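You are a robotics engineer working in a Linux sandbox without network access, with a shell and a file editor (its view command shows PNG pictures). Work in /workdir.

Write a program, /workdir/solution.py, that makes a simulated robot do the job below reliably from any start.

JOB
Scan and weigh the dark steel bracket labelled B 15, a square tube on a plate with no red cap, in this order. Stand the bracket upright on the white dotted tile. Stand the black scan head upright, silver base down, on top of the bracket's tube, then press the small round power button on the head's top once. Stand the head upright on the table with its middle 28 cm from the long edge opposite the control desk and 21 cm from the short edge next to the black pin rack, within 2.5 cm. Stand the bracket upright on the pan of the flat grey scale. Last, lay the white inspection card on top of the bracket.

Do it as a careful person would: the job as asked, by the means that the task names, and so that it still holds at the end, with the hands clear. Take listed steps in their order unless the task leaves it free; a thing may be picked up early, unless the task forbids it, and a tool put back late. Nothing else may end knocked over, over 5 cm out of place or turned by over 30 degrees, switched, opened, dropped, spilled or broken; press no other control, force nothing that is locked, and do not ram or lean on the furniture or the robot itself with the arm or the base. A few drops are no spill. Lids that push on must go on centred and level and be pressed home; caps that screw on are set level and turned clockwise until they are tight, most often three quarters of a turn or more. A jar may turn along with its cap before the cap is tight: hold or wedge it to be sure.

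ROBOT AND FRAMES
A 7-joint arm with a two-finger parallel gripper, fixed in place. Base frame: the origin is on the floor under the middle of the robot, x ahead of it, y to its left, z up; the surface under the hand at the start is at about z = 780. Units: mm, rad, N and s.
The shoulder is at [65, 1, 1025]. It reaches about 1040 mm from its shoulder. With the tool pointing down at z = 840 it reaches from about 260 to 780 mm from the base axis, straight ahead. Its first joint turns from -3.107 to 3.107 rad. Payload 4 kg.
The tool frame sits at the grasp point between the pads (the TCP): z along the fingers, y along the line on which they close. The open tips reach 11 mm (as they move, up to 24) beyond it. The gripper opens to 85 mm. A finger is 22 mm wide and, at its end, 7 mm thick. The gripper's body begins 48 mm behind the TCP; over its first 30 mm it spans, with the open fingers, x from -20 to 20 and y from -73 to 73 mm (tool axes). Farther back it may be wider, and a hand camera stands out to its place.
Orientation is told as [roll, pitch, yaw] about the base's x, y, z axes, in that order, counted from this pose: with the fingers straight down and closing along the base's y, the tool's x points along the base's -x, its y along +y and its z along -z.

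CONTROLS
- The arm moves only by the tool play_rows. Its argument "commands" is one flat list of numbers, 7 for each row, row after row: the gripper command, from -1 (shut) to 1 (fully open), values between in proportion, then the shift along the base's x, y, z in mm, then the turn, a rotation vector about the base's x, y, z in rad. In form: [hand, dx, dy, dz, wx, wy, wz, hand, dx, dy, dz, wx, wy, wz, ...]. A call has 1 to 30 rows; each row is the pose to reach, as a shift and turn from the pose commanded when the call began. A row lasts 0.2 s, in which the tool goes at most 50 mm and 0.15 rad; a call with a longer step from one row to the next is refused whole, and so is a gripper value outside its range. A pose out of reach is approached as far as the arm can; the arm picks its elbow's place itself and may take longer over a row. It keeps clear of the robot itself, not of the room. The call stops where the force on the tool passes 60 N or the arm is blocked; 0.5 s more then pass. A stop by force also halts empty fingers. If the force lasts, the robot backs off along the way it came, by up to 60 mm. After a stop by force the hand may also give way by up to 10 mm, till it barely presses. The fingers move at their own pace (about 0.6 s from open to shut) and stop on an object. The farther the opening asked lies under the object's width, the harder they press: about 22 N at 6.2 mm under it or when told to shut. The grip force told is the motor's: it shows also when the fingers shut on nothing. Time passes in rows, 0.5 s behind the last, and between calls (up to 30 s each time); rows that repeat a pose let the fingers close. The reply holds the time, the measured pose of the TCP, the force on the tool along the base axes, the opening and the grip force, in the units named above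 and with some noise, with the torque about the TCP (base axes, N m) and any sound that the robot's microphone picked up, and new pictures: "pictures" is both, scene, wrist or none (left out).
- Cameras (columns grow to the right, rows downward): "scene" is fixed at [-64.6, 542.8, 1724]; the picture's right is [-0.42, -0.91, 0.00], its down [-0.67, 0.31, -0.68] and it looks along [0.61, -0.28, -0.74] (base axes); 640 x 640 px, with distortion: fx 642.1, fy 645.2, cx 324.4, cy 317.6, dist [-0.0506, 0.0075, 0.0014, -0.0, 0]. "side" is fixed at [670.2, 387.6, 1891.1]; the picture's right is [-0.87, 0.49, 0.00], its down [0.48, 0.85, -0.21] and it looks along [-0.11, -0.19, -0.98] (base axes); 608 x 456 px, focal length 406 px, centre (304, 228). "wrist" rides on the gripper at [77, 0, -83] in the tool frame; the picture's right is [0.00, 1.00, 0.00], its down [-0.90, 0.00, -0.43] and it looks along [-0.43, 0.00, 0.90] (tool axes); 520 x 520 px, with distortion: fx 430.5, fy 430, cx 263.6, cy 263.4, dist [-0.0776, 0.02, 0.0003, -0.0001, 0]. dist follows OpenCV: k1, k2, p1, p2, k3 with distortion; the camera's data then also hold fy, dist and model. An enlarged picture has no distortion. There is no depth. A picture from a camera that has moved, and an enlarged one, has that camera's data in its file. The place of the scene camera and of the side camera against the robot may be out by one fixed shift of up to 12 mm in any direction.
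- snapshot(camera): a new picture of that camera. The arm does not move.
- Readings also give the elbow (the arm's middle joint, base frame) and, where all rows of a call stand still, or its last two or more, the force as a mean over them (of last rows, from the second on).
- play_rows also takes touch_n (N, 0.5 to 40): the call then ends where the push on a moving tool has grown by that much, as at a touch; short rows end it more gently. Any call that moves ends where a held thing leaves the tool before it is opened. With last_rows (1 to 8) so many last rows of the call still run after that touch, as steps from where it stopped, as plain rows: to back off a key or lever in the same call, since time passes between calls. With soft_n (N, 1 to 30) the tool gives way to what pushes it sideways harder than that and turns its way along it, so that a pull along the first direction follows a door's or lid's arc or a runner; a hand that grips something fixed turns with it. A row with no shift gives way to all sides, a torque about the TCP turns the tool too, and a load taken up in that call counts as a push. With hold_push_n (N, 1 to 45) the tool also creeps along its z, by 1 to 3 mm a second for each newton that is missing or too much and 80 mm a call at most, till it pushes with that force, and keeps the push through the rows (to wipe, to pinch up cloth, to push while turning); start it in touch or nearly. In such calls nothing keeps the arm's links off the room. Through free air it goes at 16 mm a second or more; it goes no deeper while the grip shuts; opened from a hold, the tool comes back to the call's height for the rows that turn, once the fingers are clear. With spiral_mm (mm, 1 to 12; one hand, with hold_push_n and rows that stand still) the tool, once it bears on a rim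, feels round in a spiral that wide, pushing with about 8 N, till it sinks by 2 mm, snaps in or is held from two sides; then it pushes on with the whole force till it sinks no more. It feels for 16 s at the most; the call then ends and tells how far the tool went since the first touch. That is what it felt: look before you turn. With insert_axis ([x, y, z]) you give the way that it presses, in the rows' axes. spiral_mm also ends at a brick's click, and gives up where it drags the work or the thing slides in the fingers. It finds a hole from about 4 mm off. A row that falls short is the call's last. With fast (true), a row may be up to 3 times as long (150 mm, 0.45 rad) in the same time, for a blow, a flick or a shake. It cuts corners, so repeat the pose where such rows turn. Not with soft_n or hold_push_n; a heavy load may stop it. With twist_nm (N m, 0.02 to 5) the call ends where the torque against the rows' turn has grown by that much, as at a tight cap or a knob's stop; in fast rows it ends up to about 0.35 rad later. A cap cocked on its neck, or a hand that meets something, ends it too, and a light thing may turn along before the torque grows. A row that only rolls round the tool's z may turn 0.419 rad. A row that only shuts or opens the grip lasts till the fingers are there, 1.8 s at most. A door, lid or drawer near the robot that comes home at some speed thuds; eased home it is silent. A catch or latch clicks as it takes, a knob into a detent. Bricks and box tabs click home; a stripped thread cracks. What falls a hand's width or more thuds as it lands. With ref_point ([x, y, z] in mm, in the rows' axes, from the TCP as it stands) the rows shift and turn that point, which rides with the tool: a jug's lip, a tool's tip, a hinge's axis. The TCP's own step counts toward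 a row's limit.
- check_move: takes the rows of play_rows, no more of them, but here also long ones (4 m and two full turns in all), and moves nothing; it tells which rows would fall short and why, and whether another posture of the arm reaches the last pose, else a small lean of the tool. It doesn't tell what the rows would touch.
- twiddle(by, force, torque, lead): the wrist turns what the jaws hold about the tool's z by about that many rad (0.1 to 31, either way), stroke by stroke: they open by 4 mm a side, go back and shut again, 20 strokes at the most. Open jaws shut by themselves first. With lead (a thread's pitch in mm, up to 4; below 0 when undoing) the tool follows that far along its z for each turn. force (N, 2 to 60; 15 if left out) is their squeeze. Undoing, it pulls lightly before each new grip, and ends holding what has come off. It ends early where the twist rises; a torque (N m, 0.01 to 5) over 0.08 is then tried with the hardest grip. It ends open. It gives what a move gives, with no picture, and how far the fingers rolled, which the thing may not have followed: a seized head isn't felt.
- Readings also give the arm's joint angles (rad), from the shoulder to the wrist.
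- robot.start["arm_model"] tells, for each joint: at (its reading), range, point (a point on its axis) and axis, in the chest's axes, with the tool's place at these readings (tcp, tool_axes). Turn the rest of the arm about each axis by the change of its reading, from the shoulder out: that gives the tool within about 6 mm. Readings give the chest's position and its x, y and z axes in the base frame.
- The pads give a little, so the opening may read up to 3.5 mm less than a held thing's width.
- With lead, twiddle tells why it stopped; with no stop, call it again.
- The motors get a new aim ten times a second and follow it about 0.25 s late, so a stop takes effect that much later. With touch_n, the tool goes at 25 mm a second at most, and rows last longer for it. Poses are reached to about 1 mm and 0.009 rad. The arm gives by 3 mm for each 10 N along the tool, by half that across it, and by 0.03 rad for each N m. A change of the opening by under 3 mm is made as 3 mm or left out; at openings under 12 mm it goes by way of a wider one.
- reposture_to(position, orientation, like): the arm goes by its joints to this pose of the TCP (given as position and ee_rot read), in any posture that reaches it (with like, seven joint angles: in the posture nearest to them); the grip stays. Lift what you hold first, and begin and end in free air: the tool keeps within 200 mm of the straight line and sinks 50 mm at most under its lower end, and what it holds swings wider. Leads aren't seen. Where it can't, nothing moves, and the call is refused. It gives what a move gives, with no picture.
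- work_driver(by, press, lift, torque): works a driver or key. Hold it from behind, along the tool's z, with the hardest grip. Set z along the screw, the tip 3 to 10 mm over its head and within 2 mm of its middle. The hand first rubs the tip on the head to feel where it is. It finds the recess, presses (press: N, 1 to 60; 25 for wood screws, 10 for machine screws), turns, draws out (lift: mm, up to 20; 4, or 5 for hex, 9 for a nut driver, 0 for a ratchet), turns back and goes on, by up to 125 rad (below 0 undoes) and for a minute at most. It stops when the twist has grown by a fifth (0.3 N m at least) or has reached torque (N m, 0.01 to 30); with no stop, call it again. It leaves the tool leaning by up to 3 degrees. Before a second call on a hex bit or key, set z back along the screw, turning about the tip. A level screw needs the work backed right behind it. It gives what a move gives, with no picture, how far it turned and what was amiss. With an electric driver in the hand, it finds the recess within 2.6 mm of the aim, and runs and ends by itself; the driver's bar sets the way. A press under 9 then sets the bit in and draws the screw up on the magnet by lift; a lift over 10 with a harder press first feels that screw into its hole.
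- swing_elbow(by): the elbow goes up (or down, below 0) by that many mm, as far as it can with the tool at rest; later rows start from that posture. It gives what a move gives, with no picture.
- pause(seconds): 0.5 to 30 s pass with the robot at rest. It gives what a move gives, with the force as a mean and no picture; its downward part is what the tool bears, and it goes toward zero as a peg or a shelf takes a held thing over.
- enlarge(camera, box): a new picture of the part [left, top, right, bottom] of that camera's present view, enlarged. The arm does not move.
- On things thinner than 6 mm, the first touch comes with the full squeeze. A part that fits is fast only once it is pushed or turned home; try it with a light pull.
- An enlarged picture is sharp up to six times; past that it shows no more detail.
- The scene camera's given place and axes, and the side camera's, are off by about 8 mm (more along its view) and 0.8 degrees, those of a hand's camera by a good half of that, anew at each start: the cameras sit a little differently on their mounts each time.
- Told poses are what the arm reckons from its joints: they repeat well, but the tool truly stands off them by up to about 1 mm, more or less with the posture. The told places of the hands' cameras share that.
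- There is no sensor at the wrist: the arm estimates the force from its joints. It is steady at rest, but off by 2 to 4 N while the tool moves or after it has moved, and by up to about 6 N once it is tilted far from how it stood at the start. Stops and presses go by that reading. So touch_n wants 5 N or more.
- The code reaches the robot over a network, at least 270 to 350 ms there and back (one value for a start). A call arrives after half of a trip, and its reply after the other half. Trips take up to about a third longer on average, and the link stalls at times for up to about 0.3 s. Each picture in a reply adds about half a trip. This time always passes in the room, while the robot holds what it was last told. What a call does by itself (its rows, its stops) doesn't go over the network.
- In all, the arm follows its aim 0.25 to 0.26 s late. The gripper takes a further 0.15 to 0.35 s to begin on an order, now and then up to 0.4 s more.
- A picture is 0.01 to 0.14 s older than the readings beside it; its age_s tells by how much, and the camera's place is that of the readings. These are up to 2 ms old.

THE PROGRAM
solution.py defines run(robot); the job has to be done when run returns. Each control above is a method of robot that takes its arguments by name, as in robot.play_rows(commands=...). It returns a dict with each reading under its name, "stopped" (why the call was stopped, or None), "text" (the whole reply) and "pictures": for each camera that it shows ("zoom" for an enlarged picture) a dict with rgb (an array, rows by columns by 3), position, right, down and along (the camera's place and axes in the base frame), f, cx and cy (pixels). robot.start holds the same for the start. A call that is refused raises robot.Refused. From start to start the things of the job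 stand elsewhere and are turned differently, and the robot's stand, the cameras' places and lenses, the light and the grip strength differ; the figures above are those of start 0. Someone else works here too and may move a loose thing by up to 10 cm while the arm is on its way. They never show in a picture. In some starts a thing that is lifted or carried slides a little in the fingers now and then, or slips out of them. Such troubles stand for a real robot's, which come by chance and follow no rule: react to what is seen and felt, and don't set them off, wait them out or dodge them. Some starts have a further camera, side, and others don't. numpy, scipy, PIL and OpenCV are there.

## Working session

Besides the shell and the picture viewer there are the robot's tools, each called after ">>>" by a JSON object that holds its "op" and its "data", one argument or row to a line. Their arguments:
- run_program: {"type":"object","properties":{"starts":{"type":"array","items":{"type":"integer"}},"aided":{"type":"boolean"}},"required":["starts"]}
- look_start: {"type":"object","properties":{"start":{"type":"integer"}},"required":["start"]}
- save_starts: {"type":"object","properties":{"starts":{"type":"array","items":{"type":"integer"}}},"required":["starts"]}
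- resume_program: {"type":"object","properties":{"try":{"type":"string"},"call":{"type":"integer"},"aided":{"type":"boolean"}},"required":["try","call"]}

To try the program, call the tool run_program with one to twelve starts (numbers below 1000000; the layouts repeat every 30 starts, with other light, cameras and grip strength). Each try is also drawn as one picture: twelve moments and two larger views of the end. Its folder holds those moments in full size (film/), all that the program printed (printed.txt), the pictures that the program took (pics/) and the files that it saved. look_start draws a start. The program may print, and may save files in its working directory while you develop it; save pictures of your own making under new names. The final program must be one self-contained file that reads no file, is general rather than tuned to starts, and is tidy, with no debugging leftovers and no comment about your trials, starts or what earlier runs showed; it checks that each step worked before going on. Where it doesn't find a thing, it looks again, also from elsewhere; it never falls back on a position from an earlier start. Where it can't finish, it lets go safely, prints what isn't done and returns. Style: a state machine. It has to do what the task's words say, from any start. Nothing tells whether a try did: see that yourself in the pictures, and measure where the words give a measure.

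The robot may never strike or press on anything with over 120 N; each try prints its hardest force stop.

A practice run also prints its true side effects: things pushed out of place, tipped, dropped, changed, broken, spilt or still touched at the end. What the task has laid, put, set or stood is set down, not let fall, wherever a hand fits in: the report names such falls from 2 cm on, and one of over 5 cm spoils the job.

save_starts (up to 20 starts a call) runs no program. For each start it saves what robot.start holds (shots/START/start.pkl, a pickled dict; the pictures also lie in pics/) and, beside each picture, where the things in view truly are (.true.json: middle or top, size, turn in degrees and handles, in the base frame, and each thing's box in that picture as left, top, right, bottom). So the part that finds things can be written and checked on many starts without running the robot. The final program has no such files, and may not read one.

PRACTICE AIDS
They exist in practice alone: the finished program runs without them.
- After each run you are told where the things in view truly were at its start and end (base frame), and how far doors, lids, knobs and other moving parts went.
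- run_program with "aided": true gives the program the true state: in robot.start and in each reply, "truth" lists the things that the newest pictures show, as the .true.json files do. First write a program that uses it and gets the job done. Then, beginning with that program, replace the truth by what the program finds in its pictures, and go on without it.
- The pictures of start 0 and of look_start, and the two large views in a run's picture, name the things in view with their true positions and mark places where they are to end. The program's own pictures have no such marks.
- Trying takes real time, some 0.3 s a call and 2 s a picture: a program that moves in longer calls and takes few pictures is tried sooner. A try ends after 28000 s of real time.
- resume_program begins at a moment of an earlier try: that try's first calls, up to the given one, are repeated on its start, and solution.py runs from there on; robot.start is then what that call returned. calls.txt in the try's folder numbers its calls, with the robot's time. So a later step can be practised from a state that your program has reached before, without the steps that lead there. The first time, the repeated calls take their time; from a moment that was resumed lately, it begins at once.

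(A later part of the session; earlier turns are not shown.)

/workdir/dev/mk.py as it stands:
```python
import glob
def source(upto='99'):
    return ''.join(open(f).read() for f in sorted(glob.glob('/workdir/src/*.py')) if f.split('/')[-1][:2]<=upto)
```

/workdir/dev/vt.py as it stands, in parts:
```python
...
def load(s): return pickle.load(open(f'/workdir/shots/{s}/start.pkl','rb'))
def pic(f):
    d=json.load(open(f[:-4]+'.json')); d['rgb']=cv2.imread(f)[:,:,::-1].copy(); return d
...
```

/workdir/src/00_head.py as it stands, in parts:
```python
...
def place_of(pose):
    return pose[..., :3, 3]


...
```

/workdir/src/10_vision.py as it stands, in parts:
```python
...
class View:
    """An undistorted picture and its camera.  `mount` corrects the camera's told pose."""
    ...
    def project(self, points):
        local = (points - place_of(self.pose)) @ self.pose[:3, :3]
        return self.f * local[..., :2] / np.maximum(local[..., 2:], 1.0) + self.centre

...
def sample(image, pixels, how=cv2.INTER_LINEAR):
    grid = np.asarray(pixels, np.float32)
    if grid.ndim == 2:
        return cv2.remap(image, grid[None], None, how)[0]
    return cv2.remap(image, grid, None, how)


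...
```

View /workdir/v/m.png

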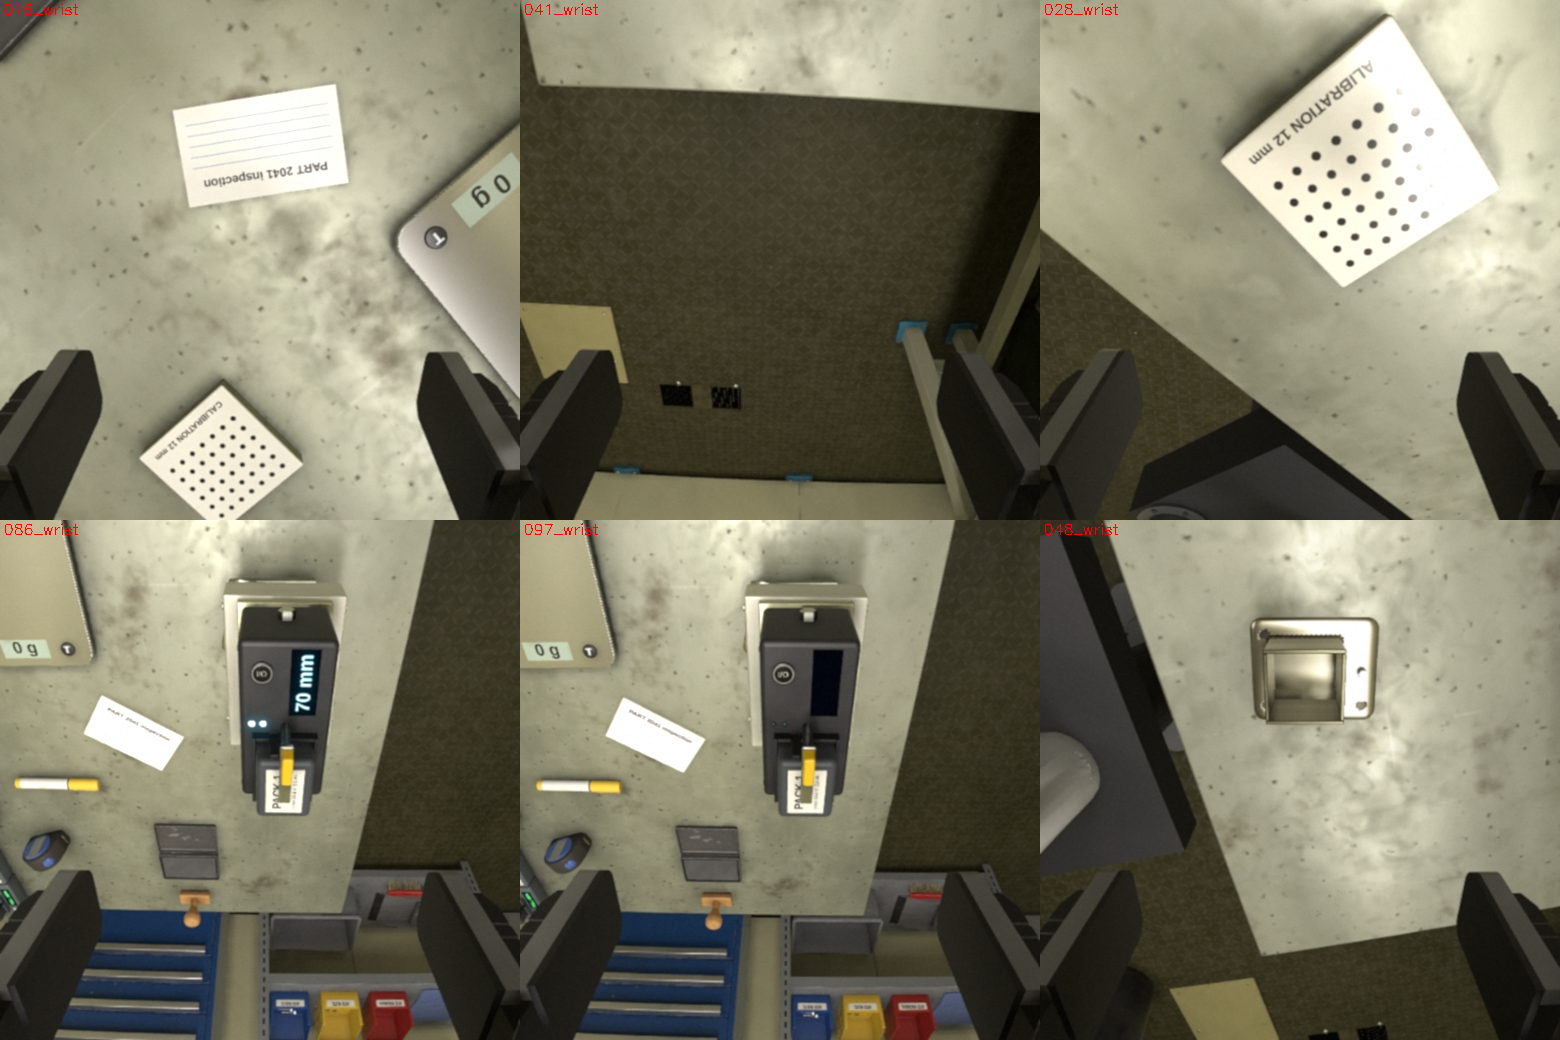

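View /workdir/start0/pics/000_side.png

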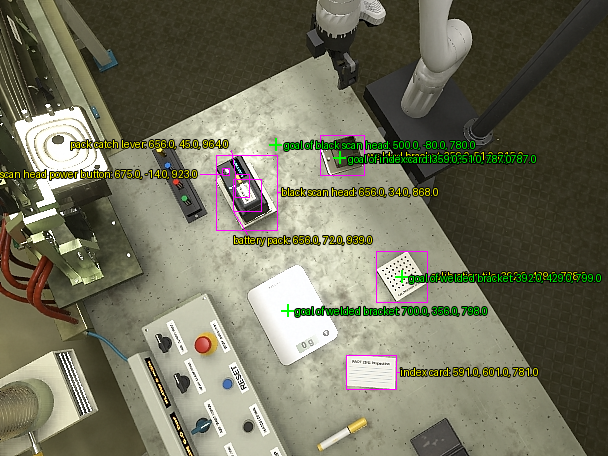

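```bash
cd /workdir; cat > dev/t8.py <<'E'
import sys; sys.path.insert(0,'/workdir/dev')
from vt import *
m=np.load('runs/011_start0/mount.npy')
def hit(v,u,w,z=780.3):
    d=v.pose[:3,:3]@np.array([(u-v.centre[0])/v.f,(w-v.centre[1])/v.f,1]); c=place_of(v.pose); return c+d*(z-c[2])/d[2]
for n in ('041','048'):
    v=View(pic(f'runs/011_start0/pics/{n}_wrist.png'),m)
    xs,ys=np.meshgrid(np.arange(200,260,0.25),np.arange(-310,-250,0.25),indexing='ij')
    im=sample(v.rgb,v.project(np.dstack([xs,ys,np.full_like(xs,780.3)])))
    g=im.mean(2); print(n,'y edge',ys[0][np.diff(g[140:].mean(0)).argmax()],'x edge',xs[:,0][np.diff(g[:,180:].mean(1)).argmax()])
E
python3 dev/t8.py
```

```text
041 y edge -279.5 x edge 218.75
048 y edge -278.0 x edge 223.25
```

```bash
cd /workdir; python3 - <<'E'
import cv2,numpy as np
a=cv2.imread('runs/011_start0/pics/041_wrist.png')[40:170,0:200]
b=cv2.imread('runs/011_start0/pics/048_wrist.png')[360:490,170:370]
c=cv2.imread('shots/2/pics/000_scene.png')[440:640,400:640]
d=cv2.imread('shots/4/pics/000_scene.png')[200:400,400:640]
g=lambda im,k:cv2.resize((255*(im/255.)**0.55).astype(np.uint8),(700,455),interpolation=cv2.INTER_CUBIC)
cv2.imwrite('v/m.png',np.vstack([np.hstack([g(a,4),g(b,4)]),np.hstack([g(c,3),g(d,3)])]))
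E
```

```text
(no output)
```

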